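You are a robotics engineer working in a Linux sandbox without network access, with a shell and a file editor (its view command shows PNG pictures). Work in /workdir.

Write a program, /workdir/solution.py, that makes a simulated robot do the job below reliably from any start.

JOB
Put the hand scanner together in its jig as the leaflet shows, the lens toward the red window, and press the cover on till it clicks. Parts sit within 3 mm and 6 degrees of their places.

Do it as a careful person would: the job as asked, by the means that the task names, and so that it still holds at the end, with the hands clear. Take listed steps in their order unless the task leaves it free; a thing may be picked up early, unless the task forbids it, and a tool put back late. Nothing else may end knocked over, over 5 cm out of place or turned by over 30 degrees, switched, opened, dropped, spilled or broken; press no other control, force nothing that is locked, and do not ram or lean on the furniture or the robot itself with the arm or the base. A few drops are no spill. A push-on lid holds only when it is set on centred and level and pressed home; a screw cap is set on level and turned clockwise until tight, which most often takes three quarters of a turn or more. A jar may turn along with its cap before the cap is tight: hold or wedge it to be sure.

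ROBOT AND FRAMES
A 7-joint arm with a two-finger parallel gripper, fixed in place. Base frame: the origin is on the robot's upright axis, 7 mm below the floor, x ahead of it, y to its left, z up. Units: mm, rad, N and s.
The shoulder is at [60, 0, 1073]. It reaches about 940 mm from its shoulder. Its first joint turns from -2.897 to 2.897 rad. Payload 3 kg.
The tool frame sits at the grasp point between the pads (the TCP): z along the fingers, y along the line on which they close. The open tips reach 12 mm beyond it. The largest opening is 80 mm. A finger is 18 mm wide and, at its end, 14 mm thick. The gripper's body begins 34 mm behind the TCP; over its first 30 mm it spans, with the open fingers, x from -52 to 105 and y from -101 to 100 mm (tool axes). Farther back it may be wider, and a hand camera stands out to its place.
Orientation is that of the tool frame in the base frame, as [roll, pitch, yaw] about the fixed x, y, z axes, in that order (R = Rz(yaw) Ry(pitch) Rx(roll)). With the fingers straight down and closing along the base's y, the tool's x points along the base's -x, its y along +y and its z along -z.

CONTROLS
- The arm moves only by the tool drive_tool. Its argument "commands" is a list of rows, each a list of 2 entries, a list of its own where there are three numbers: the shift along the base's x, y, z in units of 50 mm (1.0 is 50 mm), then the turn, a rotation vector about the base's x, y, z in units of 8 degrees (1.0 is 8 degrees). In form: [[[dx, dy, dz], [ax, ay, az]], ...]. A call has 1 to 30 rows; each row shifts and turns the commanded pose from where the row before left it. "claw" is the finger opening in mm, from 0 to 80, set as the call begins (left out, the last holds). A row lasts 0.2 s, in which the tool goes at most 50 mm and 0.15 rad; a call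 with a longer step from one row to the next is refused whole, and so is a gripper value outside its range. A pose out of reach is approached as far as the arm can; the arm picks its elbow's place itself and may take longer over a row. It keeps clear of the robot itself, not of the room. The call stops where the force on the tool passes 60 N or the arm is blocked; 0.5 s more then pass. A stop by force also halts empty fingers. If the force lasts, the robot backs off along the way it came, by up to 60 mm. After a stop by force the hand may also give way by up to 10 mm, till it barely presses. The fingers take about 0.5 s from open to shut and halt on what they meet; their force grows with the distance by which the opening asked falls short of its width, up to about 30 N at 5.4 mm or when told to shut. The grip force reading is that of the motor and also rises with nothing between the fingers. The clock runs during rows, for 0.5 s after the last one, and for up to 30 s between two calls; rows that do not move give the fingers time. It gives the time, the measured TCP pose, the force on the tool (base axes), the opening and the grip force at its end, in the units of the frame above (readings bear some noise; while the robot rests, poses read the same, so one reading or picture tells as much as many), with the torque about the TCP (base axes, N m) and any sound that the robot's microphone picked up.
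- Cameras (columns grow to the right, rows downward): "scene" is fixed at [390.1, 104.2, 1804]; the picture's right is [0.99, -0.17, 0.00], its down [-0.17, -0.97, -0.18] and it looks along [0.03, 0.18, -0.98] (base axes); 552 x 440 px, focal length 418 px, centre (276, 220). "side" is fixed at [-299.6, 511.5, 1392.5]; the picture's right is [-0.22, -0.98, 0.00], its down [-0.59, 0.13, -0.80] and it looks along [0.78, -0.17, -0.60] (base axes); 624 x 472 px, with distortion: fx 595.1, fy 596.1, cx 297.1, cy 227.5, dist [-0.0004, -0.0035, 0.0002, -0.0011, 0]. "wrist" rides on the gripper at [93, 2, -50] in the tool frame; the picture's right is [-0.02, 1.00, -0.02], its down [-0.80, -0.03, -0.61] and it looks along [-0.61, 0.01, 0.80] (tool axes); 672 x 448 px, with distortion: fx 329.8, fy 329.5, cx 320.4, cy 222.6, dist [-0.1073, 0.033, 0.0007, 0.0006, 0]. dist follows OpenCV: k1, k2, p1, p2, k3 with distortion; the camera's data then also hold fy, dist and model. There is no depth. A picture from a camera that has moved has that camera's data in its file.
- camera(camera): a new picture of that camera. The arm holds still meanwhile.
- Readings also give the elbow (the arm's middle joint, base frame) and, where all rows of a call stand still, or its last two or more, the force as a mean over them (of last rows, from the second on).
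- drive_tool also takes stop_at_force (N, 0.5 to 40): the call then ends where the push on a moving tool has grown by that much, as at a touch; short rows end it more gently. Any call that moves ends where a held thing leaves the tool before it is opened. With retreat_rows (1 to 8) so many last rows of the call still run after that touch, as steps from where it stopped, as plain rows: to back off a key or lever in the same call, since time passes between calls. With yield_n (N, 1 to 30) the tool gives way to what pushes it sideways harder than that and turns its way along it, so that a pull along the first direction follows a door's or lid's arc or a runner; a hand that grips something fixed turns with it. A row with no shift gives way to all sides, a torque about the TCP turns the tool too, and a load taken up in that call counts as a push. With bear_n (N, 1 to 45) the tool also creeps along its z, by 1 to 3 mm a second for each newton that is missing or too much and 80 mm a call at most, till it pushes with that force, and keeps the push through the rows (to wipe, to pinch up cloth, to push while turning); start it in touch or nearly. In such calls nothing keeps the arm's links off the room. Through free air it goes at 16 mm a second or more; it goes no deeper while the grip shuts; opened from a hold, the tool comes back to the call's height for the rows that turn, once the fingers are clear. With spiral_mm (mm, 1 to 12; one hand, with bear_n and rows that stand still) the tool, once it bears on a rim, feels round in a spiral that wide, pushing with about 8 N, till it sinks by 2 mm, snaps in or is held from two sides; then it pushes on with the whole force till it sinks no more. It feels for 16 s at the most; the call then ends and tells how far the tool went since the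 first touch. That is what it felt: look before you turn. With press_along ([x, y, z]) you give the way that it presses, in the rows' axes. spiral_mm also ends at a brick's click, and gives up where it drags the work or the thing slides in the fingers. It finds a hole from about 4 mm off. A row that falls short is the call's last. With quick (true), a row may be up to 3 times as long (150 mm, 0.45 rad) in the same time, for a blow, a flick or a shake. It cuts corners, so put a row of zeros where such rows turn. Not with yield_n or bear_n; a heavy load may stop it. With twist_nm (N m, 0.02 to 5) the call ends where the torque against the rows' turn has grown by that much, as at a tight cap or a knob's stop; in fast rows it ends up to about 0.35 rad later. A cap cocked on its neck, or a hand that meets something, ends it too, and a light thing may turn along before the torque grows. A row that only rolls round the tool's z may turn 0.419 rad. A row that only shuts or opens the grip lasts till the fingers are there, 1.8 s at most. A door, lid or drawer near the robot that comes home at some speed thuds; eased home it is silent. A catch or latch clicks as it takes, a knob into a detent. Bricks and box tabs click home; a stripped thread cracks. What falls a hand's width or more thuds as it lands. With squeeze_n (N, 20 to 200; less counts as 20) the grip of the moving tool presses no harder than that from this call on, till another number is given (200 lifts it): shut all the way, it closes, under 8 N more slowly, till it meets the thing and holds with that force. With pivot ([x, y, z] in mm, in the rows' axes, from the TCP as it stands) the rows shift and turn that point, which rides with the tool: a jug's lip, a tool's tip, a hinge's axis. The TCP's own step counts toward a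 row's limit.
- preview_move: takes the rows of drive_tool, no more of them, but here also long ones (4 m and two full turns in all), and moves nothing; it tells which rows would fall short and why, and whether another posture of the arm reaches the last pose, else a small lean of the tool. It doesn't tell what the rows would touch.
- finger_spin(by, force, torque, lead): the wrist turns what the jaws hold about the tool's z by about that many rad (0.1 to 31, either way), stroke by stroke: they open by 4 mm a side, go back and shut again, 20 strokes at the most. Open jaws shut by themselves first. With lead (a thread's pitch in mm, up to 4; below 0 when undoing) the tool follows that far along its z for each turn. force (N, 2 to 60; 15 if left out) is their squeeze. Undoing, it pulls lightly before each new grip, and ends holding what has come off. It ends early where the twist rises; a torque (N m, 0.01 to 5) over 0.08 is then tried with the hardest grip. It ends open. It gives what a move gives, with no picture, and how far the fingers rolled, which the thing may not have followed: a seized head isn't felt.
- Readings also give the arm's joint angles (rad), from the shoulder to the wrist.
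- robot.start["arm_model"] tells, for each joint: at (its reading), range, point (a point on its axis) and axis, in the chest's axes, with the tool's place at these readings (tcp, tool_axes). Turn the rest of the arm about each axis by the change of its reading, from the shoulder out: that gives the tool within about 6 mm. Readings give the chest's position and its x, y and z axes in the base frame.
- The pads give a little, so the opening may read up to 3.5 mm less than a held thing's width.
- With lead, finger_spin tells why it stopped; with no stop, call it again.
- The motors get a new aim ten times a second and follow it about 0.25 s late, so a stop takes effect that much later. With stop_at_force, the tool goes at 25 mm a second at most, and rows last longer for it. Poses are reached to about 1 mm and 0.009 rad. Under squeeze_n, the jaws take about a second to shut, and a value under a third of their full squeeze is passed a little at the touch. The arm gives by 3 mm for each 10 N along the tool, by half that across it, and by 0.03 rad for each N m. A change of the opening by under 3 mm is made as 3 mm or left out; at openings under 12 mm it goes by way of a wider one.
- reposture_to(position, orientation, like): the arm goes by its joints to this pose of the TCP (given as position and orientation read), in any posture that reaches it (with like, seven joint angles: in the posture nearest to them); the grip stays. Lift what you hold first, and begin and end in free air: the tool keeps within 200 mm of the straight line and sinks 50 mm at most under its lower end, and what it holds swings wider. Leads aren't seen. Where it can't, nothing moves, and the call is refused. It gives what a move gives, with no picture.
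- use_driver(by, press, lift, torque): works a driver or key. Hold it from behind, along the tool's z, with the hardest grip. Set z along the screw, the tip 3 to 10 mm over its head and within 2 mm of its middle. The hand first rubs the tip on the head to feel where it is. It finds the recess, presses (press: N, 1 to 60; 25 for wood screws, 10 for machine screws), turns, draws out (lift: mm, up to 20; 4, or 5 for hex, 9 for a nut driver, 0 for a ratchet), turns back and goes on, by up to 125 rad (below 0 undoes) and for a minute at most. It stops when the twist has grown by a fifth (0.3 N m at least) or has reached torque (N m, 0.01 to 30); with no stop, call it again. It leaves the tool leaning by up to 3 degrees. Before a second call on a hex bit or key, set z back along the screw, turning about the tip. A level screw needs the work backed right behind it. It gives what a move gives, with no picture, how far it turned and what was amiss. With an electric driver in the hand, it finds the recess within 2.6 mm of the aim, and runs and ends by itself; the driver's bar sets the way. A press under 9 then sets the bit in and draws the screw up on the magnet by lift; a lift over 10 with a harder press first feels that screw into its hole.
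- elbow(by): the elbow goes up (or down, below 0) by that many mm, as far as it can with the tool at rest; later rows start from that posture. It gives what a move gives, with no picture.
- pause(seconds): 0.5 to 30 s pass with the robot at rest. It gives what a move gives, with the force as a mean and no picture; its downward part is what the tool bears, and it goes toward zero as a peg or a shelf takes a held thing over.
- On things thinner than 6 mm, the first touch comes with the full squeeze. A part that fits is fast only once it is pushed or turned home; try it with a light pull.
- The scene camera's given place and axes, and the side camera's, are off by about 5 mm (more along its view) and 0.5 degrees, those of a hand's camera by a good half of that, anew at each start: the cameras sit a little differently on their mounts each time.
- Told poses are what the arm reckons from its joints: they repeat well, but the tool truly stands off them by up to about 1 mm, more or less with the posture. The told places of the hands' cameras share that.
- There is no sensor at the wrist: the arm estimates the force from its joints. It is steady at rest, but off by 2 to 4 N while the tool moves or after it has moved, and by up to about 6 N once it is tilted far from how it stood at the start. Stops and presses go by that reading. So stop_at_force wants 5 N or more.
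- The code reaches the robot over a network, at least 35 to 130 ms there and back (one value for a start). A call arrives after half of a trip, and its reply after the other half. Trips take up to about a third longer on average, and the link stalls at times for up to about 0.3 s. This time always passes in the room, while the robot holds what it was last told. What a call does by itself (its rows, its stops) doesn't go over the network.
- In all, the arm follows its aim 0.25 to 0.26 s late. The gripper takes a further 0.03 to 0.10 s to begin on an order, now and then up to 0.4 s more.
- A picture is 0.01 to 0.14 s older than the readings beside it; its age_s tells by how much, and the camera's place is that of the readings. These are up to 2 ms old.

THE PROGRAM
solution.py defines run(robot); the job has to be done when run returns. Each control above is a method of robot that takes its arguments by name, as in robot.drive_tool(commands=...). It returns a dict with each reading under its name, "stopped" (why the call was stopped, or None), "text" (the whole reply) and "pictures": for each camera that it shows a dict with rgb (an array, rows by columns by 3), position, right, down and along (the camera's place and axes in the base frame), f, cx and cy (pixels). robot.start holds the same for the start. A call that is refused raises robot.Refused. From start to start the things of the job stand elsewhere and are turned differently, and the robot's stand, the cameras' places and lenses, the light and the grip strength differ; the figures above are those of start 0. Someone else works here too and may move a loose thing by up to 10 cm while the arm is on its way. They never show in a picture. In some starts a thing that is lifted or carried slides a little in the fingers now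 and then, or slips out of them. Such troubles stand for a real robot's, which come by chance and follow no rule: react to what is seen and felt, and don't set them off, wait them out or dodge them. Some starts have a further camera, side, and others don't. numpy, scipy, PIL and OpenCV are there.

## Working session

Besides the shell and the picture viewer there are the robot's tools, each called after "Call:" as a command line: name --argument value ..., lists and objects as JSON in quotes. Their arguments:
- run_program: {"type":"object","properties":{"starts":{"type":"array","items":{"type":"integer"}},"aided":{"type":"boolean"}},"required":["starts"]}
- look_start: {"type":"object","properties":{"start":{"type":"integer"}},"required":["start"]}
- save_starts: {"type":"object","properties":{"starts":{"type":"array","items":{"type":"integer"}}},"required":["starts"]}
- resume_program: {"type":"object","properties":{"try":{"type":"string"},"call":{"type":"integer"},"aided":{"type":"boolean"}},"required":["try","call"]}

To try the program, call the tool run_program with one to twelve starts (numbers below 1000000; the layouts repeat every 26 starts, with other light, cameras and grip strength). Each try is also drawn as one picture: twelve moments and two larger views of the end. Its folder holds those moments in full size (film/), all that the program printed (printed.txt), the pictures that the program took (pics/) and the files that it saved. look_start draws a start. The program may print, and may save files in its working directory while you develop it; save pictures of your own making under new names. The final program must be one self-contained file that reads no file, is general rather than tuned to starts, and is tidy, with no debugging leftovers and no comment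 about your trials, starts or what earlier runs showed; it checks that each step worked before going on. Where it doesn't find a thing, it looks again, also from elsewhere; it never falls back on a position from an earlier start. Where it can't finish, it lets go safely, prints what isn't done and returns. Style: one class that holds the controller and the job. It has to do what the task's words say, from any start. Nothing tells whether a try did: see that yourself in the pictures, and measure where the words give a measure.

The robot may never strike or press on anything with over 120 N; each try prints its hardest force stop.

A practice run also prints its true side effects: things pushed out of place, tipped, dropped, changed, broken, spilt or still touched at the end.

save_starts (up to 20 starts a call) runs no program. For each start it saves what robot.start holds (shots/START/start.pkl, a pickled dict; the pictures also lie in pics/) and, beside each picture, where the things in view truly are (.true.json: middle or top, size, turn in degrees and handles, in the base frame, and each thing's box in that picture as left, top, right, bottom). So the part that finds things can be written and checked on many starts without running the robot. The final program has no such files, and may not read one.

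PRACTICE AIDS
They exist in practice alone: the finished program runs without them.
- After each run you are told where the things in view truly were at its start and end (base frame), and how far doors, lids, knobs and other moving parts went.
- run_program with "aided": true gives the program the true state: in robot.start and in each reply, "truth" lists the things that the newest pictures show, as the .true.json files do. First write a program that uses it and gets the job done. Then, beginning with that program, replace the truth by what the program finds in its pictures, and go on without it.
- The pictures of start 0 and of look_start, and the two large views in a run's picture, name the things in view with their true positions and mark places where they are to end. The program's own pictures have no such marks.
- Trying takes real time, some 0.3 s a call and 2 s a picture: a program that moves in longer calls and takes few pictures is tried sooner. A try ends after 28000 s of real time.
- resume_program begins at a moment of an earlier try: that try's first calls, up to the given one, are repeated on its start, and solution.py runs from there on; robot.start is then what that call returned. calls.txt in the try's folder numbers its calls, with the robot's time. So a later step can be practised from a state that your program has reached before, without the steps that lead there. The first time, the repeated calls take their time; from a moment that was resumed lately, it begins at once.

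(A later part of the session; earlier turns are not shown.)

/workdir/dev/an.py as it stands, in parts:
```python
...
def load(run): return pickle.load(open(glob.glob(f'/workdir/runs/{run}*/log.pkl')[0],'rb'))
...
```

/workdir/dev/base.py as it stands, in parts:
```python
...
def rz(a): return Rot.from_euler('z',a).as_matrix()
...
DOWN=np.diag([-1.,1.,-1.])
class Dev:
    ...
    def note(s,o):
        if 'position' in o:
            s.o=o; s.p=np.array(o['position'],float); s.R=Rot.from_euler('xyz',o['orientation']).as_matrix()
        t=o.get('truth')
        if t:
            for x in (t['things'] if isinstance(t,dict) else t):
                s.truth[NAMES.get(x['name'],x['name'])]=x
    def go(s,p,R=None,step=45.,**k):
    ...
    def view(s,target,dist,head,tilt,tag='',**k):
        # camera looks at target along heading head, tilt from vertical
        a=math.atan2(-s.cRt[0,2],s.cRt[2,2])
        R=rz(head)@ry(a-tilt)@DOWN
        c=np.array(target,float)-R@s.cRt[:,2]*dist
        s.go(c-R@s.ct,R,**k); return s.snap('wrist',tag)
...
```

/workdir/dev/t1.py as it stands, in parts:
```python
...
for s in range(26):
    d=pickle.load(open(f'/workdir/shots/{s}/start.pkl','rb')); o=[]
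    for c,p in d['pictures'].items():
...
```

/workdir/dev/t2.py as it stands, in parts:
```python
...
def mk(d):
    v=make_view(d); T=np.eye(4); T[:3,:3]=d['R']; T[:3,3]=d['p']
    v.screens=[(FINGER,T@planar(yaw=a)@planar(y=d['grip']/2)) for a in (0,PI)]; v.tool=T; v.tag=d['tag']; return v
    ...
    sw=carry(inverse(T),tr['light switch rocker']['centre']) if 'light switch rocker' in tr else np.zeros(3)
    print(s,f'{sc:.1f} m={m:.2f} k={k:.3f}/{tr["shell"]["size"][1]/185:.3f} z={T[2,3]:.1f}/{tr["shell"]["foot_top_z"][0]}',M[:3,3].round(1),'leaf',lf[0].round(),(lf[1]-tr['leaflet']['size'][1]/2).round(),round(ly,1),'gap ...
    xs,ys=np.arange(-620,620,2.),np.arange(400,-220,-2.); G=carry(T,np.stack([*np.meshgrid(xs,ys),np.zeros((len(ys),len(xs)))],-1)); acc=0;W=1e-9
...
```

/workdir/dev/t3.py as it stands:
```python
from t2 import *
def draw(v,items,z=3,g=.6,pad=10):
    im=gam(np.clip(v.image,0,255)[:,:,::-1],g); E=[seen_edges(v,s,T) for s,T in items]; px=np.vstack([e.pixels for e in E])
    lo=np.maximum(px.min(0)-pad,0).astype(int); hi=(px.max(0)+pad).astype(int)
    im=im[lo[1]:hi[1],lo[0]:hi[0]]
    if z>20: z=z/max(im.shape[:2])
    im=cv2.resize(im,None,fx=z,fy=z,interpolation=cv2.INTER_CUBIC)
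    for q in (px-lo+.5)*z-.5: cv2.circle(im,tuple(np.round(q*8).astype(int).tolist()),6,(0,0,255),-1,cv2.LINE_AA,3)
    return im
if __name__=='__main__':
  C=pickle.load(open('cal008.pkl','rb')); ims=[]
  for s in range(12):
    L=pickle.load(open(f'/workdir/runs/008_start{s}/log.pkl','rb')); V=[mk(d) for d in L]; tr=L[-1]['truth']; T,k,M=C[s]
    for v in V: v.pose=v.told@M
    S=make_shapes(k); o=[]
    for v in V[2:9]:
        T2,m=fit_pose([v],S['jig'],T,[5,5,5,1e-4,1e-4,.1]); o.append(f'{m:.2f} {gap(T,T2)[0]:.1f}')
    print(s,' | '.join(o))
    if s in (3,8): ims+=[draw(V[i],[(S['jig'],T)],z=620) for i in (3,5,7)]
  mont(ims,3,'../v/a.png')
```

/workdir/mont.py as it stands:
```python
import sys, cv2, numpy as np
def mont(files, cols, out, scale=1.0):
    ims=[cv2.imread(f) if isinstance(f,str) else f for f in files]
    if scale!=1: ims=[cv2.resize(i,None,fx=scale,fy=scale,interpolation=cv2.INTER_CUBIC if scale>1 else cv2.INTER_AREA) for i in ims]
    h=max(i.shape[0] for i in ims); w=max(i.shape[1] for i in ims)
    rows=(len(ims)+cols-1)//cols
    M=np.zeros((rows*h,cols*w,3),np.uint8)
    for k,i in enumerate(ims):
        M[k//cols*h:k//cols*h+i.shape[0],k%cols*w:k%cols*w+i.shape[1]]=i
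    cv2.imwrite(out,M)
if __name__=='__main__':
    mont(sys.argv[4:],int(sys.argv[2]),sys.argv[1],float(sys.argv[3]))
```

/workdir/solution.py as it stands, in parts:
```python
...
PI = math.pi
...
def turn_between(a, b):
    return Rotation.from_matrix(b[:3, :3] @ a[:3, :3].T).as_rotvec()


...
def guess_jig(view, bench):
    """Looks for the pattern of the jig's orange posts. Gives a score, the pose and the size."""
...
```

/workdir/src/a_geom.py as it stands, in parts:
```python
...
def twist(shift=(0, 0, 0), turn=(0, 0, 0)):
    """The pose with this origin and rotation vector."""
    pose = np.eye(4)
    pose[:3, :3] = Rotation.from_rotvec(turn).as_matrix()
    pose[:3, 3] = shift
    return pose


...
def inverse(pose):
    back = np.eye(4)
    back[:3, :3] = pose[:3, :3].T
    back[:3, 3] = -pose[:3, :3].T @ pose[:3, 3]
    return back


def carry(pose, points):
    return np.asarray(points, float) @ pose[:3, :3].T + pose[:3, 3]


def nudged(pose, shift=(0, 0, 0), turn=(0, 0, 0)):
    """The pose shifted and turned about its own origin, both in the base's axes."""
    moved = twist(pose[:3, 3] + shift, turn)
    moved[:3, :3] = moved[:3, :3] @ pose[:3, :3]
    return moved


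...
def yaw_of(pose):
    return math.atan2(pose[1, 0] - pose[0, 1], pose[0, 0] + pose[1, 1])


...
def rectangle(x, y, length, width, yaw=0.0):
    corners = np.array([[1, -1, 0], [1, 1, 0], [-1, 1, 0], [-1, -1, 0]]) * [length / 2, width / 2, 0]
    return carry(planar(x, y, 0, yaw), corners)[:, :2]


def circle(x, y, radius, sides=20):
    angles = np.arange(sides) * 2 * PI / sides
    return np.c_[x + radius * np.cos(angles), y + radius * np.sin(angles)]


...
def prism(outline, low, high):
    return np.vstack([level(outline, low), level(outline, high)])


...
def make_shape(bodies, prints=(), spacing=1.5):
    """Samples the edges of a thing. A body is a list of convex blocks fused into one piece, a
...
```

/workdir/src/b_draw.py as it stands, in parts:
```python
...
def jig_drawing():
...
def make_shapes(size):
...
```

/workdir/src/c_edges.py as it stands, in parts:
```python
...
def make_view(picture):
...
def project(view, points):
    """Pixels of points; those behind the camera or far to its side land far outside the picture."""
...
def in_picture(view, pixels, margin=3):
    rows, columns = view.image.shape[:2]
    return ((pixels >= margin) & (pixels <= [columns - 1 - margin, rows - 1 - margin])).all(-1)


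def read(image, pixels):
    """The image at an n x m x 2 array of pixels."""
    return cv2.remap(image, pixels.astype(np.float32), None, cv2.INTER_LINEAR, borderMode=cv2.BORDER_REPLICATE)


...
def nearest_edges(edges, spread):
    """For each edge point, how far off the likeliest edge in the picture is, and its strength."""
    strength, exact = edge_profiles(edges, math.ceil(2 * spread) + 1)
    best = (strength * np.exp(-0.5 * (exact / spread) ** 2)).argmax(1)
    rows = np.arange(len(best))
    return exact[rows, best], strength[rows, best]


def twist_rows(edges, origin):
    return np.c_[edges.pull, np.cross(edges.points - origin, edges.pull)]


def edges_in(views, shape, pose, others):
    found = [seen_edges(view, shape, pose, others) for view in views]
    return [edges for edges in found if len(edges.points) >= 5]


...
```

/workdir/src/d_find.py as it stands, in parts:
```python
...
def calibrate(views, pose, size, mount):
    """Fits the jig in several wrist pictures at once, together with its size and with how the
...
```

```bash
cd /workdir/dev && cat > t4.py <<'E'
from t3 import *
C=pickle.load(open('cal008.pkl','rb')); ims=[]
for s in (9,1,8,11,2):
    L=pickle.load(open(f'/workdir/runs/008_start{s}/log.pkl','rb')); V=[mk(d) for d in L]; T,k,M=C[s]
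    m=np.r_[M[:3,3],Rotation.from_matrix(M[:3,:3]).as_rotvec()]
    for it in range(4):
        T,k,M,q=calibrate(V[2:9],T,k,m); m=np.r_[M[:3,3],Rotation.from_matrix(M[:3,:3]).as_rotvec()]
        print(s,round(q,3),round(k,4),T[:3,3].round(2),round(math.degrees(yaw_of(T)),2),m[:3].round(2),np.degrees(m[3:]).round(2))
    for v in V: v.pose=v.told@M
    S=make_shapes(k)
    if s==9: ims+=[draw(V[i],[(S['jig'],T)],z=620) for i in range(3,9)]; print([ (round(d['age_s'],2)) for d in L[2:9]])
mont(ims,3,'../v/a.png')
E
python3 t4.py
```

```text
9 0.664 0.926 [346.98 554.05 734.16] -34.17 [-1.8   1.41  0.35] [-0.24  0.86 -1.28]
9 0.664 0.926 [346.98 554.05 734.15] -34.17 [-1.81  1.41  0.35] [-0.24  0.86 -1.28]
9 0.664 0.926 [346.98 554.05 734.15] -34.17 [-1.81  1.41  0.35] [-0.24  0.86 -1.28]
9 0.665 0.926 [346.98 554.05 734.15] -34.17 [-1.81  1.41  0.35] [-0.24  0.86 -1.28]
[0.03, 0.03, 0.04, 0.04, 0.04, 0.05, 0.04]
1 0.693 1.0022 [361.28 497.77 733.86] -41.47 [1.79 2.58 2.92] [-0.05  0.08  0.2 ]
1 0.693 1.0022 [361.28 497.77 733.86] -41.47 [1.79 2.58 2.92] [-0.05  0.08  0.2 ]
1 0.693 1.0022 [361.28 497.77 733.86] -41.47 [1.79 2.58 2.92] [-0.05  0.08  0.2 ]
1 0.693 1.0022 [361.28 497.76 733.86] -41.47 [1.79 2.58 2.92] [-0.05  0.08  0.2 ]
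8 0.762 0.8732 [484.58 445.16 746.61] -47.8 [ 3.81 -0.07  4.31] [ 0.47  0.17 -0.08]
8 0.762 0.8732 [484.58 445.16 746.61] -47.8 [ 3.81 -0.07  4.31] [ 0.47  0.17 -0.08]
8 0.762 0.8732 [484.58 445.16 746.61] -47.8 [ 3.81 -0.07  4.31] [ 0.47  0.17 -0.08]
8 0.762 0.8732 [484.58 445.16 746.61] -47.8 [ 3.81 -0.07  4.31] [ 0.47  0.17 -0.08]
11 0.762 0.9576 [454.84 359.63 738.12] -40.57 [-1.31  2.01 -3.21] [-0.2   0.47 -0.26]
11 0.762 0.9576 [454.84 359.63 738.12] -40.57 [-1.31  2.01 -3.22] [-0.2   0.47 -0.26]
11 0.762 0.9576 [454.84 359.63 738.12] -40.57 [-1.31  2.01 -3.21] [-0.2   0.47 -0.26]
11 0.762 0.9576 [454.84 359.63 738.12] -40.57 [-1.31  2.01 -3.22] [-0.2   0.47 -0.26]
2 0.813 0.9223 [489.46 356.81 737.06] -57.73 [0.31 2.39 1.79] [ 0.02  0.34 -0.22]
2 0.813 0.9223 [489.46 356.81 737.06] -57.73 [0.31 2.39 1.79] [ 0.02  0.34 -0.22]
2 0.813 0.9223 [489.46 356.81 737.06] -57.73 [0.31 2.39 1.79] [ 0.02  0.34 -0.22]
2 0.813 0.9223 [489.46 356.81 737.06] -57.73 [0.31 2.39 1.79] [ 0.02  0.34 -0.22]
```

View /workdir/v/a.png

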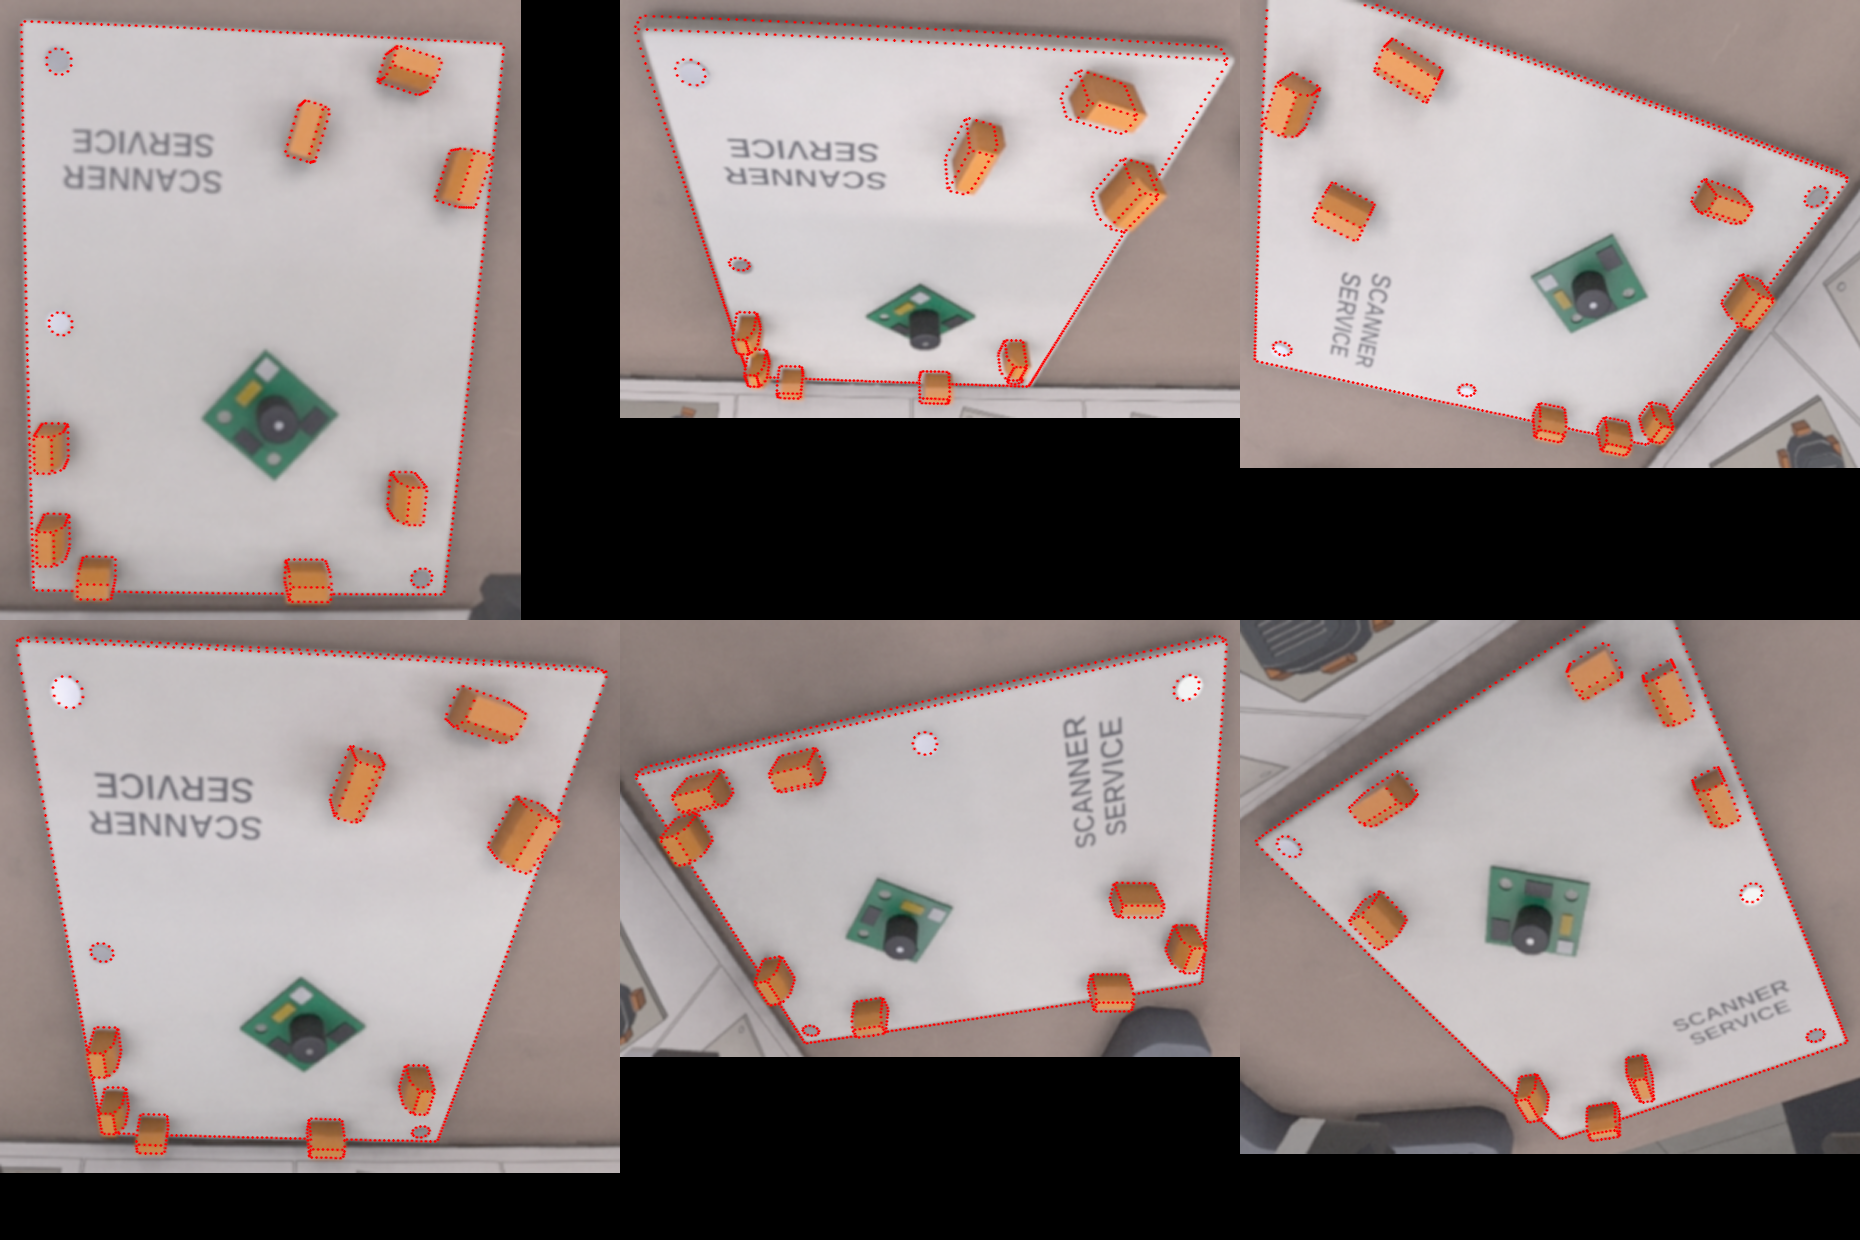

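```bash
cd /workdir/dev && cat > t4.py <<'E'
from t3 import *
C=pickle.load(open('cal008.pkl','rb')); ims=[]
def fk(am,q):
    T=np.eye(4); ax=[]
    for j,a in zip(am['joints'],q):
        p=np.array(j['point'],float); w=np.array(j['axis'],float); w/=np.linalg.norm(w)
        ax.append((carry(T,p),T[:3,:3]@w))
        T=T@twist(p)@twist((0,0,0),w*(a-j['at']))@twist(-p)
    return T,ax
st=pickle.load(open('/workdir/shots/9/start.pkl','rb')); print(st['arm_model'])
def cal(views,pose,size,mount,tilt,joint,am,chest,lens=0):
    bodies, prints = jig_drawing()
    slack=np.array([30,30,30,tilt,tilt,.3,.1]+[4]*3+[.006]*3+[joint]*7)
    x=np.r_[mount,np.zeros(7)]
    for spread in (4,4,3,3,2,2,1.5,1.2,1,1,1):
        for v in views:
            T0,_=fk(am,v.q); T1,v.ax=fk(am,v.q+x[6:]); v.pose=twist(chest)@T1@inverse(T0)@twist(-chest)@v.told@twist(x[:3],x[3:6])
        shape = make_shape([[size * block for block in body] for body in bodies], [size * line for line in prints], 2.2)
        rv=np.cross([0,0,1],pose[:3,2])
        normal,drive=np.diag(1/slack**2),np.r_[0,0,0,-rv[:2],0,0,-x]/slack**2; hits,total=0,1; ss=0;sw=0
        for e in edges_in(views,shape,pose,()):
            offset,strength=nearest_edges(e,spread); trust=e.weight*strength/(1+(offset/spread)**2)**2
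            cam=-twist_rows(e,e.view.pose[:3,3])@np.kron(np.eye(2),e.view.pose[:3,:3])
            J=np.array([-(np.cross(w,e.points-p-chest)*e.pull).sum(1) for p,w in e.view.ax]).T
            rows=np.c_[twist_rows(e,pose[:3,3]),(e.pull*(e.points-pose[:3,3])).sum(1)/size,cam,J]
            normal+=.1*(rows.T*trust)@rows; drive+=.1*rows.T@(trust*offset); hits+=(e.weight*strength*np.exp(-.5*offset**2)).sum(); total+=e.weight.sum(); ss+=(trust*offset**2).sum(); sw+=trust.sum()
        step=np.linalg.solve(normal,drive); pose=nudged(pose,step[:3],step[3:6]); size+=step[6]; x=x+step[7:]
    print(f'   {hits/total:.3f} rms {math.sqrt(ss/sw):.3f} k={size:.3f}',pose[:3,3].round(1),np.degrees(np.r_[rv[:2],yaw_of(pose)]).round(2),x[:3].round(1),np.degrees(x[3:6]).round(2),np.degrees(x[6:]).round(2))
for s in (9,1,8,11,2,3,0):
    L=pickle.load(open(f'/workdir/runs/008_start{s}/log.pkl','rb')); V=[mk(d) for d in L]; T,k,M=C[s]
    st=pickle.load(open(f'/workdir/shots/{s}/start.pkl','rb'))
    for v,d in zip(V,L): v.q=np.array(d['q'])
    m=np.r_[M[:3,3],Rotation.from_matrix(M[:3,:3]).as_rotvec()]; print(s,L[-1]['truth']['cover']['foot_top_z'])
    for t,j in ((1e-6,1e-7),(.03,1e-7),(1e-6,.01),(.03,.01)): cal(V[:9],T,k,m,t,j,st['arm_model'],np.array(st['chest position']))
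E
python3 t4.py
```

```text
{'at': [0.48084, -0.41242, 0.00541, 2.5213, -0.00035, 1.03079, 0.48014], 'range': [[-2.86234, 2.86234], [-1.72788, 1.72788], [-2.86234, 2.86234], [0.10472, 3.03687], [-2.86234, 2.86234], [-0.57596, 3.12414], [-3.64774, 2.07694]], 'point': [[60.0, 0.0, 0.0], [60.0, 0.0, 0.0], [-52.3, -58.6, 289.5], [14.5, -23.2, 322.6], [343.6, 150.2, 196.6], [343.6, 150.2, 196.6], [421.7, 191.2, 89.8]], 'axis': [[0.0, 0.0, 1.0], [-0.4625, 0.8866, 0.0], [-0.3553, -0.1854, 0.9162], [-0.4669, 0.8843, -0.0022], [0.7599, 0.3999, -0.5125], [-0.467, 0.8842, -0.0024], [0.0028, -0.0013, -1.0]], 'slides': [False, False, False, False, False, False, False], 'tcp': [422.0, 191.1, -10.2], 'tool_axes': [[-1.0, -0.0057, -0.0028], [-0.0057, 1.0, -0.0013], [0.0028, -0.0013, -1.0]]}
9 [736.0, 760.0]Traceback (most recent call last):
  File "/workdir/dev/t4.py", line 34, in <module>
    for t,j in ((1e-6,1e-7),(.03,1e-7),(1e-6,.01),(.03,.01)): cal(V[:9],T,k,m,t,j,st['arm_model'],np.array(st['chest position']))
                                                              ~~~^^^^^^^^^^^^^^^^^^^^^^^^^^^^^^^^^^^^^^^^^^^^^^^^^^^^^^^^^^^^^^^^
  File "/workdir/dev/t4.py", line 17, in cal
    T0,_=fk(am,v.q); T1,v.ax=fk(am,v.q+x[6:]); v.pose=twist(chest)@T1@inverse(T0)@twist(-chest)@v.told@twist(x[:3],x[3:6])
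         ~~^^^^^^^^
  File "/workdir/dev/t4.py", line 5, in fk
    for j,a in zip(am['joints'],q):
                   ~~^^^^^^^^^^
KeyError: 'joints'
```

```bash
cd /workdir/dev && python3 - <<'E'
s=open('t4.py').read()
s=s.replace("for j,a in zip(am['joints'],q):","for p,w,at,a in zip(am['point'],am['axis'],am['at'],q):").replace("j['point']","p").replace("j['axis']","w").replace("j['at']","at").replace("; print(st['arm_model'])","")
open('t4.py','w').write(s)
E
python3 t4.py
```

```text
9 [736.0, 760.0]
   0.616 rms 0.495 k=0.932 [347.  554.2 733.9] [  0.   -0.  -34.8] [-1.2  1.4 -1.1] [-0.24  0.66 -0.7 ] [ 0.  0.  0.  0.  0.  0. -0.]
   0.644 rms 0.470 k=0.931 [347.1 554.1 734.2] [  0.07  -0.44 -34.78] [-1.1  1.3 -1.1] [-0.29  0.65 -0.78] [ 0.  0.  0.  0.  0.  0. -0.]
   0.737 rms 0.384 k=0.929 [344.3 554.9 734.4] [ -0.   -0.  -35.2] [ 1.   1.6 -1.2] [-0.38  0.07 -0.16] [-0.    0.2   0.18 -0.19  0.22  0.26 -0.42]
   0.735 rms 0.385 k=0.928 [344.7 554.6 734.5] [ -0.09  -0.1  -35.11] [ 0.9  1.6 -1.2] [-0.39  0.08 -0.18] [-0.    0.2   0.14 -0.2   0.2   0.29 -0.51]
1 [733.0, 759.0]
   0.699 rms 0.443 k=1.002 [361.2 497.8 733.8] [ -0.     0.   -41.14] [0.8 2.5 2.9] [-0.07  0.34 -0.05] [-0.  0.  0.  0. -0. -0. -0.]
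   0.699 rms 0.444 k=1.002 [361.2 497.8 733.8] [ 0.000e+00  1.000e-02 -4.113e+01] [0.8 2.5 3. ] [-0.06  0.34 -0.05] [-0.  0.  0.  0. -0. -0. -0.]
   0.725 rms 0.417 k=1.003 [358.6 498.1 731.6] [  0.     0.   -40.95] [0.9 1.7 3.4] [-0.09  0.29  0.15] [ 0.    0.12  0.18  0.09 -0.08 -0.12 -0.17]
   0.730 rms 0.403 k=1.002 [357.7 498.3 730.9] [ 2.000e-02  2.100e-01 -4.088e+01] [0.9 1.7 3.6] [-0.06  0.3   0.17] [ 0.    0.18  0.24  0.1  -0.1  -0.13 -0.16]
8 [745.0, 768.0]
   0.761 rms 0.405 k=0.881 [484.6 445.1 746.4] [  0.   -0.  -47.7] [ 3.8 -0.4  2.6] [ 0.39  0.19 -0.18] [ 0.  0.  0.  0.  0.  0. -0.]
   0.764 rms 0.401 k=0.881 [484.6 445.1 746.5] [  0.08  -0.09 -47.71] [ 3.8 -0.5  2.6] [ 0.36  0.19 -0.18] [ 0.  0.  0.  0.  0.  0. -0.]
   0.781 rms 0.363 k=0.878 [483.3 445.6 746.6] [  0.    0.  -47.6] [ 3.9 -0.5  3.4] [ 0.34  0.13 -0.04] [ 0.    0.01  0.13 -0.04 -0.02  0.18 -0.14]
   0.781 rms 0.363 k=0.878 [483.2 445.6 746.5] [ 2.000e-02  2.000e-02 -4.759e+01] [ 3.9 -0.5  3.4] [ 0.34  0.13 -0.04] [ 0.    0.01  0.13 -0.04 -0.02  0.18 -0.14]
11 [737.0, 762.0]
   0.747 rms 0.401 k=0.966 [455.  359.6 737.9] [ -0.    -0.   -41.16] [ 0.   1.7 -4.9] [-0.26  0.11  0.21] [-0.  0. -0.  0.  0. -0.  0.]
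   0.747 rms 0.400 k=0.966 [455.  359.6 737.9] [-5.000e-02 -2.000e-02 -4.116e+01] [ 0.   1.7 -4.9] [-0.26  0.11  0.21] [-0.  0. -0.  0.  0. -0.  0.]
   0.772 rms 0.340 k=0.965 [454.5 359.  737. ] [ -0.     0.   -41.15] [ 0.3  1.5 -4.7] [-0.28  0.06  0.05] [-0.    0.07 -0.    0.05  0.06 -0.02  0.06]
   0.773 rms 0.337 k=0.964 [454.2 358.9 736.8] [ -0.06   0.06 -41.13] [ 0.2  1.5 -4.5] [-0.26  0.07  0.06] [-0.    0.07  0.01  0.08  0.06 -0.02  0.06]
2 [737.0, 761.0]
   0.804 rms 0.329 k=0.925 [489.6 356.8 737. ] [  0.    -0.   -58.02] [0.7 2.3 1.1] [-0.    0.24  0.04] [-0.  0.  0.  0.  0.  0. -0.]
   0.804 rms 0.329 k=0.925 [489.6 356.8 737. ] [-0.000e+00 -5.000e-02 -5.802e+01] [0.7 2.3 1.1] [-0.01  0.23  0.04] [-0.  0.  0.  0.  0.  0. -0.]
   0.809 rms 0.314 k=0.924 [488.8 357.  736.8] [  0.    -0.   -57.98] [1.  2.3 1.4] [0.   0.16 0.05] [-0.   -0.04  0.04  0.07  0.05 -0.01 -0.08]
   0.808 rms 0.314 k=0.924 [488.8 357.  736.9] [ 1.000e-02 -0.000e+00 -5.798e+01] [1.  2.2 1.4] [-0.    0.16  0.05] [-0.   -0.04  0.04  0.07  0.05 -0.01 -0.08]
3 [740.0, 764.0]
   0.766 rms 0.381 k=0.928 [513.  466.9 740. ] [  0.    -0.   -46.04] [ 0.5 -0.7 -9.2] [ 0.54  0.05 -0.1 ] [ 0. -0. -0. -0.  0.  0. -0.]
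   0.767 rms 0.380 k=0.928 [513.  466.9 740. ] [ 4.000e-02 -5.000e-02 -4.604e+01] [ 0.5 -0.7 -9.3] [ 0.53  0.05 -0.1 ] [ 0. -0. -0. -0.  0.  0. -0.]
   0.775 rms 0.366 k=0.926 [512.8 466.6 741. ] [ -0.    -0.   -46.04] [ 0.4 -0.7 -8.6] [ 0.55  0.05 -0.03] [ 0.   -0.18  0.02  0.08  0.01  0.09 -0.02]
   0.776 rms 0.362 k=0.927 [513.  466.7 741.4] [  0.    -0.13 -46.05] [ 0.4 -0.8 -8.6] [ 0.53  0.05 -0.03] [ 0.   -0.23  0.02  0.09  0.01  0.08 -0.02]
0 [747.0, 769.0]
   0.794 rms 0.363 k=0.865 [526.3 430.1 747. ] [  0.     0.   -43.26] [2.  2.9 0.3] [ 0.12  0.08 -0.09] [-0.  0. -0.  0. -0.  0. -0.]
   0.794 rms 0.363 k=0.865 [526.3 430.1 747. ] [ 1.000e-02  1.000e-02 -4.326e+01] [2.  2.9 0.3] [ 0.12  0.08 -0.09] [-0.  0. -0.  0. -0.  0. -0.]
   0.805 rms 0.347 k=0.863 [525.1 429.3 746. ] [ -0.     0.   -43.22] [2.2 2.3 1.5] [ 0.12  0.04 -0.03] [ 0.   -0.14  0.01  0.26 -0.02 -0.07 -0.08]
   0.806 rms 0.344 k=0.862 [524.7 429.3 745.4] [-3.00e-02  1.30e-01 -4.32e+01] [2.3 2.4 1.5] [ 0.13  0.04 -0.03] [ 0.   -0.04  0.03  0.2  -0.02 -0.03 -0.08]
```

```bash
cd /workdir && ls runs/007_start10 runs/007_start10/film | head -40; python3 - <<'E'
import glob,cv2,sys
from mont import mont
f=sorted(glob.glob('runs/007_start10/film/*')); print(cv2.imread(f[0]).shape)
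mont([f[i] for i in (2,4,6,8)],2,'v/a.png',1.0)
E
```

```text
runs/007_start10:
calls.txt
film
film.png
log.pkl
pics
printed.txt
solution.py

runs/007_start10/film:
00_0s.png
01_7s.png
02_20s.png
03_26s.png
04_32s.png
05_45s.png
06_50s.png
07_65s.png
08_70s.png
09_75s.png
10_86s.png
11_87s.png
(400, 640, 3)
```

View /workdir/v/a.png

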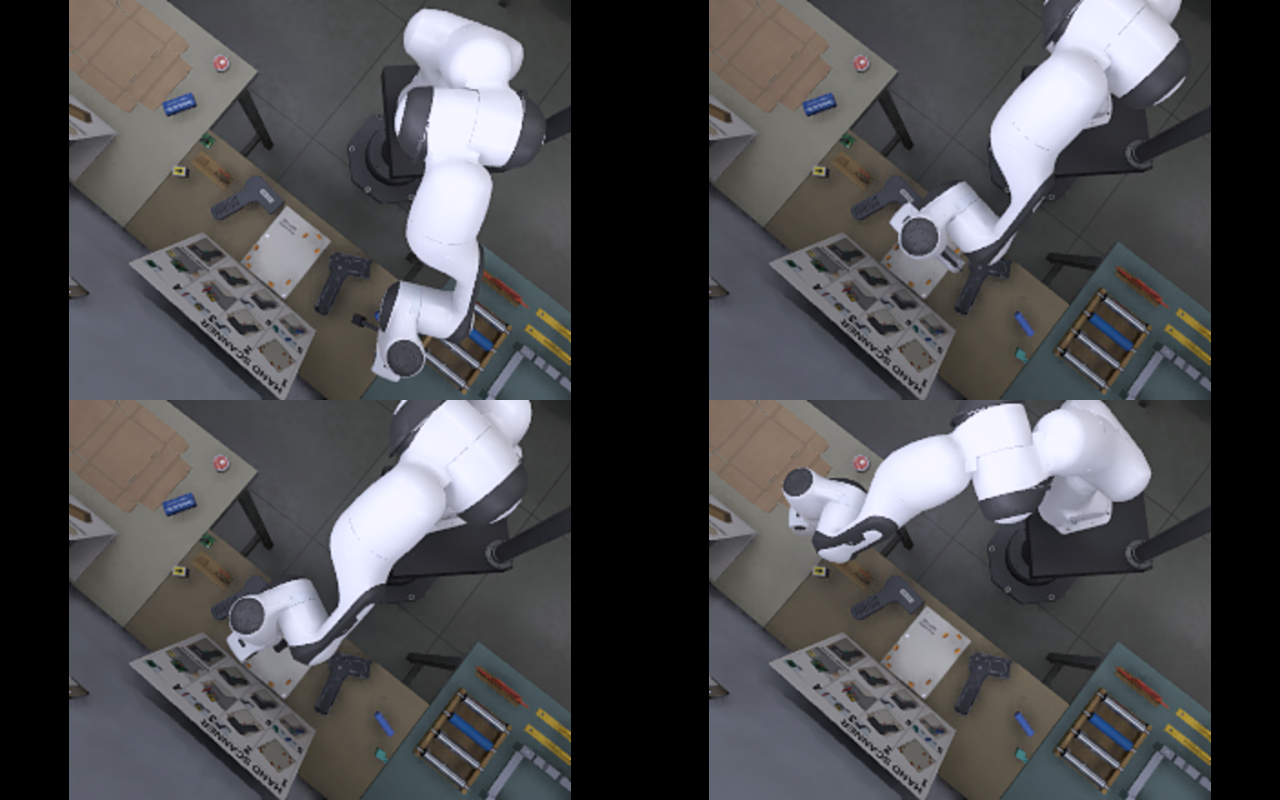

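```bash
cd /workdir/dev && cat > t5.py <<'E'
from t3 import *
ims=[]
for s in range(26):
    st=pickle.load(open(f'/workdir/shots/{s}/start.pkl','rb'))
    if 'side' not in st['pictures']: continue
    v=make_view(st['pictures']['side']); T=twist(st['position'],Rotation.from_euler('xyz',st['orientation']).as_rotvec())
    c=project(v,carry(T,(0,0,-70)))
    if not in_picture(v,c,40): continue
    r=int(190*v.lens[0,0]/np.linalg.norm(T[:3,3]-v.pose[:3,3])); z=200/r
    im=cv2.warpAffine(st['pictures']['side']['rgb'][:,:,::-1],np.array([[z,0,200-z*c[0]],[0,z,200-z*c[1]]]),(400,400),flags=cv2.INTER_CUBIC)
    H=make_shape([[prism(rectangle(0,0,70,204),-100,-34)],[prism(rectangle(72,0,74,60),-75,-34)]],spacing=5)
    for q in (project(v,carry(T,H.points))-c)*z+200: cv2.circle(im,tuple(q.round().astype(int).tolist()),1,(0,0,255),-1)
    ims.append(im)
print(len(ims)); mont(ims[:8],4,'../v/a.png')
E
python3 t5.py
```

```text
21
```

View /workdir/v/a.png

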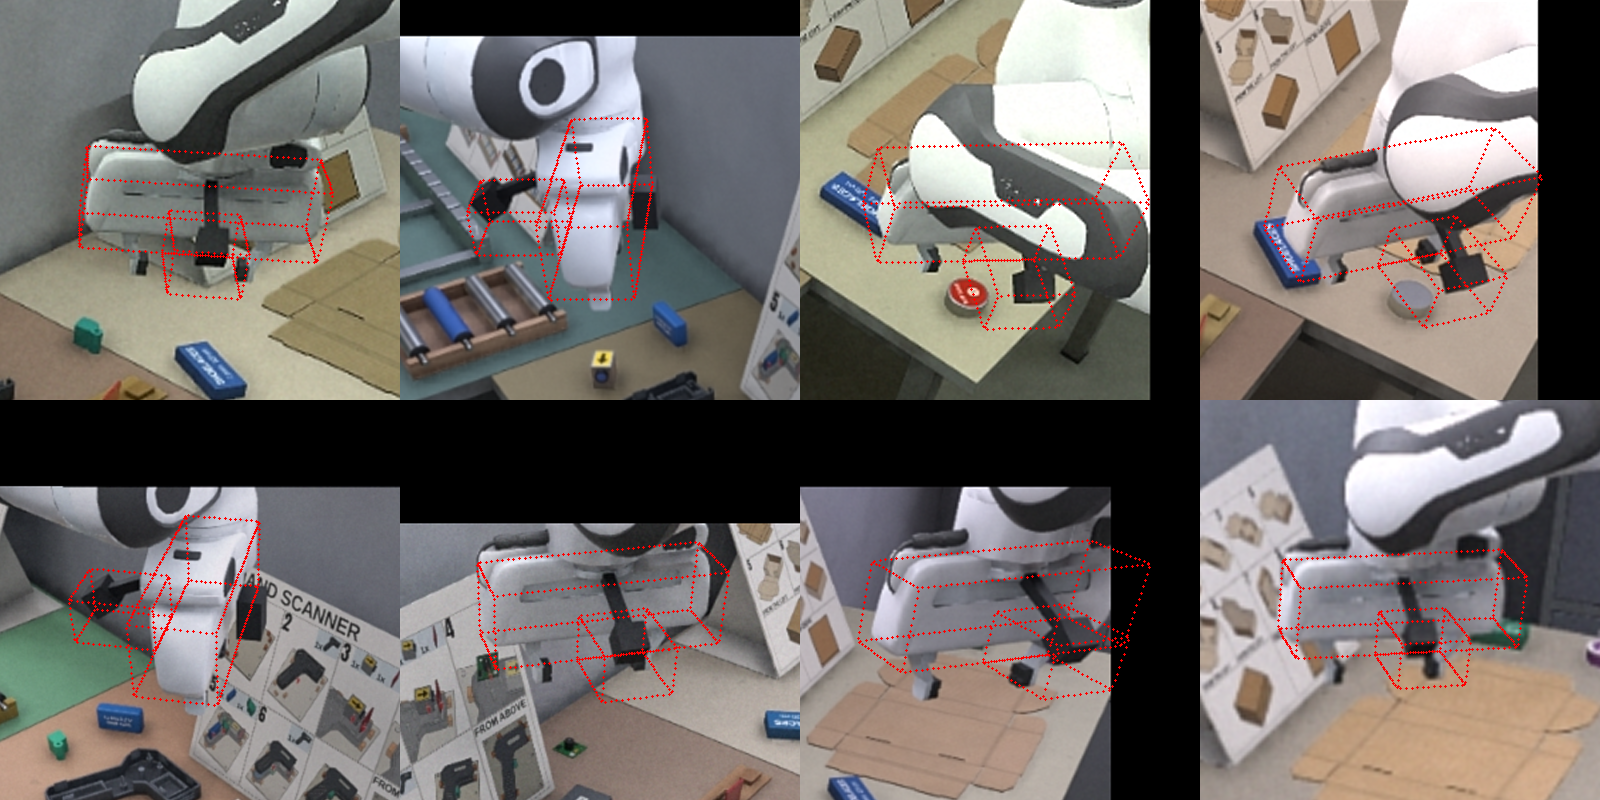

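```bash
cd /workdir/dev && cat > t5.py <<'E'
from t3 import *
for s in (0,9):
    L=pickle.load(open(f'/workdir/runs/008_start{s}/log.pkl','rb')); V=[mk(d) for d in L]
    B=[inverse(v.tool)@v.told for v in V]
    print(np.std([b[:3,3] for b in B],0),np.std([turn_between(B[0],b) for b in B],0),L[3]['p'],L[3]['position'],L[3]['q'],L[3]['grip'])
E
python3 t5.py; cat > e5.py <<'E'
def run(robot):
    s=Dev(robot)
    g=max((guess_jig(make_view(p),740) for p in robot.start['pictures'].values()),key=lambda g:g.score); T=g.pose
    h=yaw_of(T)+PI/2
    goal=carry(T,(0,-20,100)); R=rz(h)@DOWN
    s.go(carry(T,(0,-120,330)),R); s.go(goal,R)
    def err(tag): print(tag,(s.p-goal).round(2),(1000*Rot.from_matrix(s.R@R.T).as_rotvec()).round(1),np.round(s.o['contact_force'],1),s.o['grip_width'],round(s.o['time_s'],2))
    def mv(d,rv=(0,0,0),n=1,z=0,**k): s.note(robot.drive_tool(commands=[[list(np.array(d,float)/50/n),list(np.array(rv,float)/n/math.radians(8))]]*n+[[[0,0,0],[0,0,0]]]*z,**k))
    err('arrive'); s.note(robot.pause(seconds=1)); err('pause')
    for i in range(3): mv((0,0,0)); err('zero')
    for i in range(4): mv(goal-s.p,Rot.from_matrix(R@s.R.T).as_rotvec()); err('fix')
    for d in ((.3,0,0),(.3,0,0),(-.3,0,0),(0,.3,0),(0,-1,0),(0,0,-1),(0,0,-30),(0,0,-10),(0,0,40)):
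        goal=s.p+d; mv(d); err(str(d))
    for d in ((0,0,-30),(0,0,-10),(0,0,40),(20,0,0),(-20,0,0)):
        goal=s.p+d; mv(d,n=6,z=2); err('slow'+str(d))
    goal=s.p+(0,0,-20); mv((0,0,-20),stop_at_force=6); err('saf')
    for c in (40,38,30,11,8,0,8,14):
        mv((0,0,0),claw=c); err('claw%d'%c)
    mv((0,0,0),claw=0)
    s.cp=s.p.copy(); s.go(carry(T,(40,-50,50)))
    for n in (8,25):
        goal=s.p.copy(); mv((0,0,-45),n=n,stop_at_force=6); err('touch'); print(s.p,s.o['stopped'],s.truth['cover']['foot_top_z'])
        s.note(robot.pause(seconds=.5)); err('pause'); mv((0,0,0)); err('zero'); mv((0,0,-2)); err('-2'); mv((0,0,-2)); err('-2'); mv((0,0,0)); err('zero'); mv((0,0,0)); err('zero')
        mv(goal-s.p); err('back')
    print(s.o['text'])
E
cd .. && cat src/[a-d]_*.py dev/base.py dev/e5.py > solution.py
```

```text
[0.2634791  0.23378936 0.15448626] [0.00081875 0.00086165 0.00094022] [540.1 438.1 898.6] [496.5 394.  983.7] [0.684, 0.803, 0.093, 1.265, -0.086, 1.529, -0.028] 80.1
[0.27304686 0.26913121 0.1853191 ] [0.00105537 0.00085039 0.00143192] [369.2 555.8 904. ] [336.5 503.7 982.1] [0.838, 0.696, 0.278, 1.468, -0.127, 1.375, 0.19] 80.0
```

Call:
run_program --starts '[0]' --aided true

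```text
start 0: the program ran to its end; ended at 57 s after 51 calls; force stops 0; side effects: none; picture: runs/009_start0/film.png
truly, at the start (base frame, mm): lower scanner shell middle [388.0, 549.0, 761.0], turned 58.0 degrees; silver scan module middle [321.0, 704.0, 764.0], turned 120.0 degrees; blue battery pack middle [209.0, 621.0, 764.0], turned 11.0 degrees; red scanner window middle [694.0, 178.0, 769.0], turned 50.0 degrees; green circuit board middle [750.0, 72.0, 755.0], turned 87.0 degrees; teal scanner trigger middle [633.0, 170.0, 759.0], turned 177.0 degrees; scanner cover middle [627.0, 303.0, 758.0], turned -38.0 degrees; scanner leaflet middle [617.0, 581.0, 893.0], turned -43.0 degrees
truly, at the end (base frame, mm): lower scanner shell middle [388.0, 549.0, 761.0], turned 58.0 degrees; silver scan module middle [321.0, 704.0, 764.0], turned 120.0 degrees; blue battery pack middle [209.0, 621.0, 764.0], turned 11.0 degrees; red scanner window middle [694.0, 178.0, 769.0], turned 50.0 degrees; green circuit board middle [750.0, 72.0, 755.0], turned 87.0 degrees; teal scanner trigger middle [633.0, 170.0, 759.0], turned 177.0 degrees; scanner cover middle [627.0, 303.0, 758.0], turned -38.0 degrees; scanner leaflet middle [617.0, 581.0, 893.0], turned -43.0 degrees
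.3 -0.5 -0.2] [-1.8 -0.5 -3.9] [0.3 1.3 0.2] 80.1 28.4
saf [0.4 0.1 0.5] [-2.5  0.2 -5.9] [ 1.2 -0.3  0. ] 80.1 29.8
claw40 [0.3 0.  0.5] [-2.5  0.2 -5.9] [ 1.1 -0.4  0. ] 40.0 31.2
claw38 [0.3 0.  0.5] [-2.5  0.2 -3.9] [ 1.2 -0.4  0. ] 37.1 32.4
claw30 [0.3 0.  0.5] [-2.5  0.2 -3.9] [ 1.1 -0.3  0. ] 29.9 33.2
claw11 [0.3 0.  0.5] [-2.5  0.2 -3.9] [ 1.2 -0.4  0.1] 11.1 34.1
claw8 [0.3 0.  0.5] [-2.5  0.2 -3.9] [ 1.2 -0.3  0. ] 7.8 35.4
claw0 [0.3 0.  0.5] [-2.5  0.2 -3.9] [ 1.1 -0.2  0. ] 0.0 36.2
claw8 [0.3 0.  0.5] [-2.5  0.2 -3.9] [ 1.2 -0.4  0. ] 8.0 37.1
claw14 [0.3 0.  0.5] [-2.5  0.2 -3.9] [ 0.9 -0.5  0. ] 13.9 38.1
touch [  0.1   0.2 -23.4] [-2.5  0.2 -3.9] [-0.4 -0.1  1.1] 0.0 41.9
[521.  366.2 766.7] stopped in row 6: the force on the tool changed by as much as was asked; the commanded pose now lies on the row's line, as far along as the tool got [747.0, 769.0]
pause [  0.1   0.3 -23.3] [-2.5  0.2 -3.9] [ 0.1  0.3 -0.1] 0.0 43.0
zero [  0.1   0.3 -23.3] [-2.5  0.2 -3.9] [ 0.3  0.5 -0.2] 0.0 43.8
-2 [  0.1   0.3 -23.4] [-1.7  1.1 -3.9] [-1.2 -0.9  4.1] 0.0 44.5
-2 [  0.1   0.2 -23.4] [-0.3 -0.3 -3.9] [-2.9 -2.1  8.8] 0.0 45.3
zero [  0.1   0.2 -23.4] [-0.3 -0.3 -3.9] [-2.9 -2.2  8.7] 0.0 46.0
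zero [  0.1   0.2 -23.4] [-0.3 -0.3 -3.9] [-2.8 -2.3  8.6] 0.0 46.8
back [ 0.5  0.3 -4.6] [-2.5  0.2 -4.9] [0.6 1.  1.3] 0.0 47.6
touch [ -0.3  -0.1 -18.8] [-2.5  0.2 -3.9] [-0.1 -0.3  1.3] 0.0 50.9
[521.1 366.2 766.7] stopped in row 14: the force on the tool changed by as much as was asked; the commanded pose now lies on the row's line, as far along as the tool got [747.0, 769.0]
pause [ -0.3   0.  -18.8] [-2.5  0.2 -3.9] [0.1 0.  0.7] 0.0 51.9
zero [ -0.3   0.  -18.8] [-2.5  0.2 -3.9] [0.1 0.2 0.8] 0.0 52.7
-2 [ -0.3   0.  -18.9] [-0.3 -0.3 -3.9] [-1.4 -1.3  5. ] 0.0 53.4
-2 [ -0.3   0.  -18.9] [-0.3 -0.3 -3.9] [-2.9 -2.6  9.4] 0.0 54.2
zero [ -0.3   0.  -18.9] [-0.3 -0.3 -3.9] [-2.9 -2.5  9.5] 0.0 55.0
zero [ -0.3   0.  -18.9] [-0.3 -0.3 -3.9] [-2.9 -2.6  9.7] 0.0 55.7
back [ 0.1 -0.6 -4.6] [-2.5  0.2 -5.9] [ 0.  -0.2 -0.9] 0.0 56.5
time_s: 56.5
position: [521.5, 365.7, 780.9]
orientation: [-3.14, -0.002, -2.332]
contact_force: [0.0, -0.2, -0.9]
moment: [-0.05, 0.08, 0.09]
grip_width: 0.0
gripper_force: 23.5
joint angles: [0.63, 0.6, 0.038, 2.047, -0.049, 0.497, -0.106]
elbow: [258.0, 147.8, 1287.0]
joints allow a turn about the tool's z of: [2.793, -4.189]
chest position: [0.2, -0.0, 1073.0]
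chest axes: [[1.0, 0.0, 0.0], [0.0, 1.0, 0.0], [0.0, 0.0, 1.0]]
```

```bash
cd /workdir && head -26 runs/009_start0/printed.txt; tail -5 runs/009_start0/calls.txt | cut -c1-250
```

```text
arrive [-0.7  -0.43  0.8 ] [-3.3  0.9  5.1] [-0.2  1.1  0.1] 80.1 3.6
pause [ 0.2  -0.63  0.4 ] [-2.5  0.2  3.1] [-0.3  0.5 -0.2] 80.1 5.2
zero [ 0.2  -0.63  0.4 ] [-2.5  0.2  3.1] [-0.3  0.5 -0.3] 80.1 5.9
zero [ 0.2  -0.63  0.4 ] [-2.5  0.2  3.1] [-0.3  0.6 -0.2] 80.1 6.7
zero [ 0.2  -0.63  0.3 ] [-2.5  0.2  3.1] [-0.2  0.4 -0.2] 80.1 7.4
fix [0.1  0.27 0.3 ] [-2.5  0.2 -5.9] [ 0.6 -0.5  1. ] 80.1 8.2
fix [-0.8  -0.23 -0.9 ] [ 6.1 -0.8  3.1] [ 0.3 -0.1  0.3] 80.1 9.1
fix [0.1  0.17 0.2 ] [-2.5  0.2  4.1] [ 0.6 -0.2  0.4] 80.1 9.9
fix [0.1  0.17 0.2 ] [-2.5  0.2 -5.9] [0.3 0.1 0.1] 80.1 10.6
(0.3, 0, 0) [-0.3 -0.1  0. ] [-2.5  0.2 -5.9] [ 0.3 -0.1  0.2] 80.1 11.4
(0.3, 0, 0) [-0.3  0.   0. ] [-2.5  0.2 -5.9] [0.3 0.  0.2] 80.1 12.2
(-0.3, 0, 0) [0.3 0.  0. ] [-1.8 -0.5 -3.9] [ 0.1 -0.1  0.2] 80.1 12.9
(0, 0.3, 0) [ 0.  -0.3  0. ] [-2.5  0.2 -5.9] [0.2 0.  0.3] 80.1 13.7
(0, -1, 0) [ 0.  -0.3  0.1] [-2.5  0.2 -3.9] [ 0.3 -0.3  0.1] 80.1 14.4
(0, 0, -1) [-0.1  0.  -0.1] [-2.5  0.2 -5.9] [ 0.3 -0.2 -0.5] 80.1 15.2
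(0, 0, -30) [1.4 0.3 1.2] [-1.1 -1.2 -5.9] [-0.2  1.1  0.5] 80.1 16.0
(0, 0, -10) [-0.7 -0.2 -0.8] [-2.5  0.2 -5.9] [0.7 0.6 0.5] 80.1 16.7
(0, 0, 40) [-0.4  0.4 -0.3] [-2.5  0.2 -5.9] [ 0.2  0.3 -0.2] 80.1 17.6
slow(0, 0, -30) [0.3 0.2 0.4] [-2.5  0.2 -5.9] [ 0.2 -0.3  0.7] 80.1 19.8
slow(0, 0, -10) [ 0.   0.1 -0.2] [-2.5  0.2 -5.9] [ 0.3  1.1 -0.4] 80.1 21.9
slow(0, 0, 40) [-0.1 -0.5 -0.3] [-2.5  0.2 -5.9] [ 0.3 -0.1 -0.9] 80.1 24.1
slow(20, 0, 0) [-0.3  0.3 -0.1] [-2.5  0.2 -5.9] [0.9 0.  0.7] 80.1 26.3
slow(-20, 0, 0) [ 0.3 -0.5 -0.2] [-1.8 -0.5 -3.9] [0.3 1.3 0.2] 80.1 28.4
saf [0.4 0.1 0.5] [-2.5  0.2 -5.9] [ 1.2 -0.3  0. ] 80.1 29.8
claw40 [0.3 0.  0.5] [-2.5  0.2 -5.9] [ 1.1 -0.4  0. ] 40.0 31.2
claw38 [0.3 0.  0.5] [-2.5  0.2 -3.9] [ 1.2 -0.4  0. ] 37.1 32.4
47 53.4 s drive_tool
48 54.2 s drive_tool
49 55.0 s drive_tool
50 55.7 s drive_tool
51 56.5 s drive_tool
```

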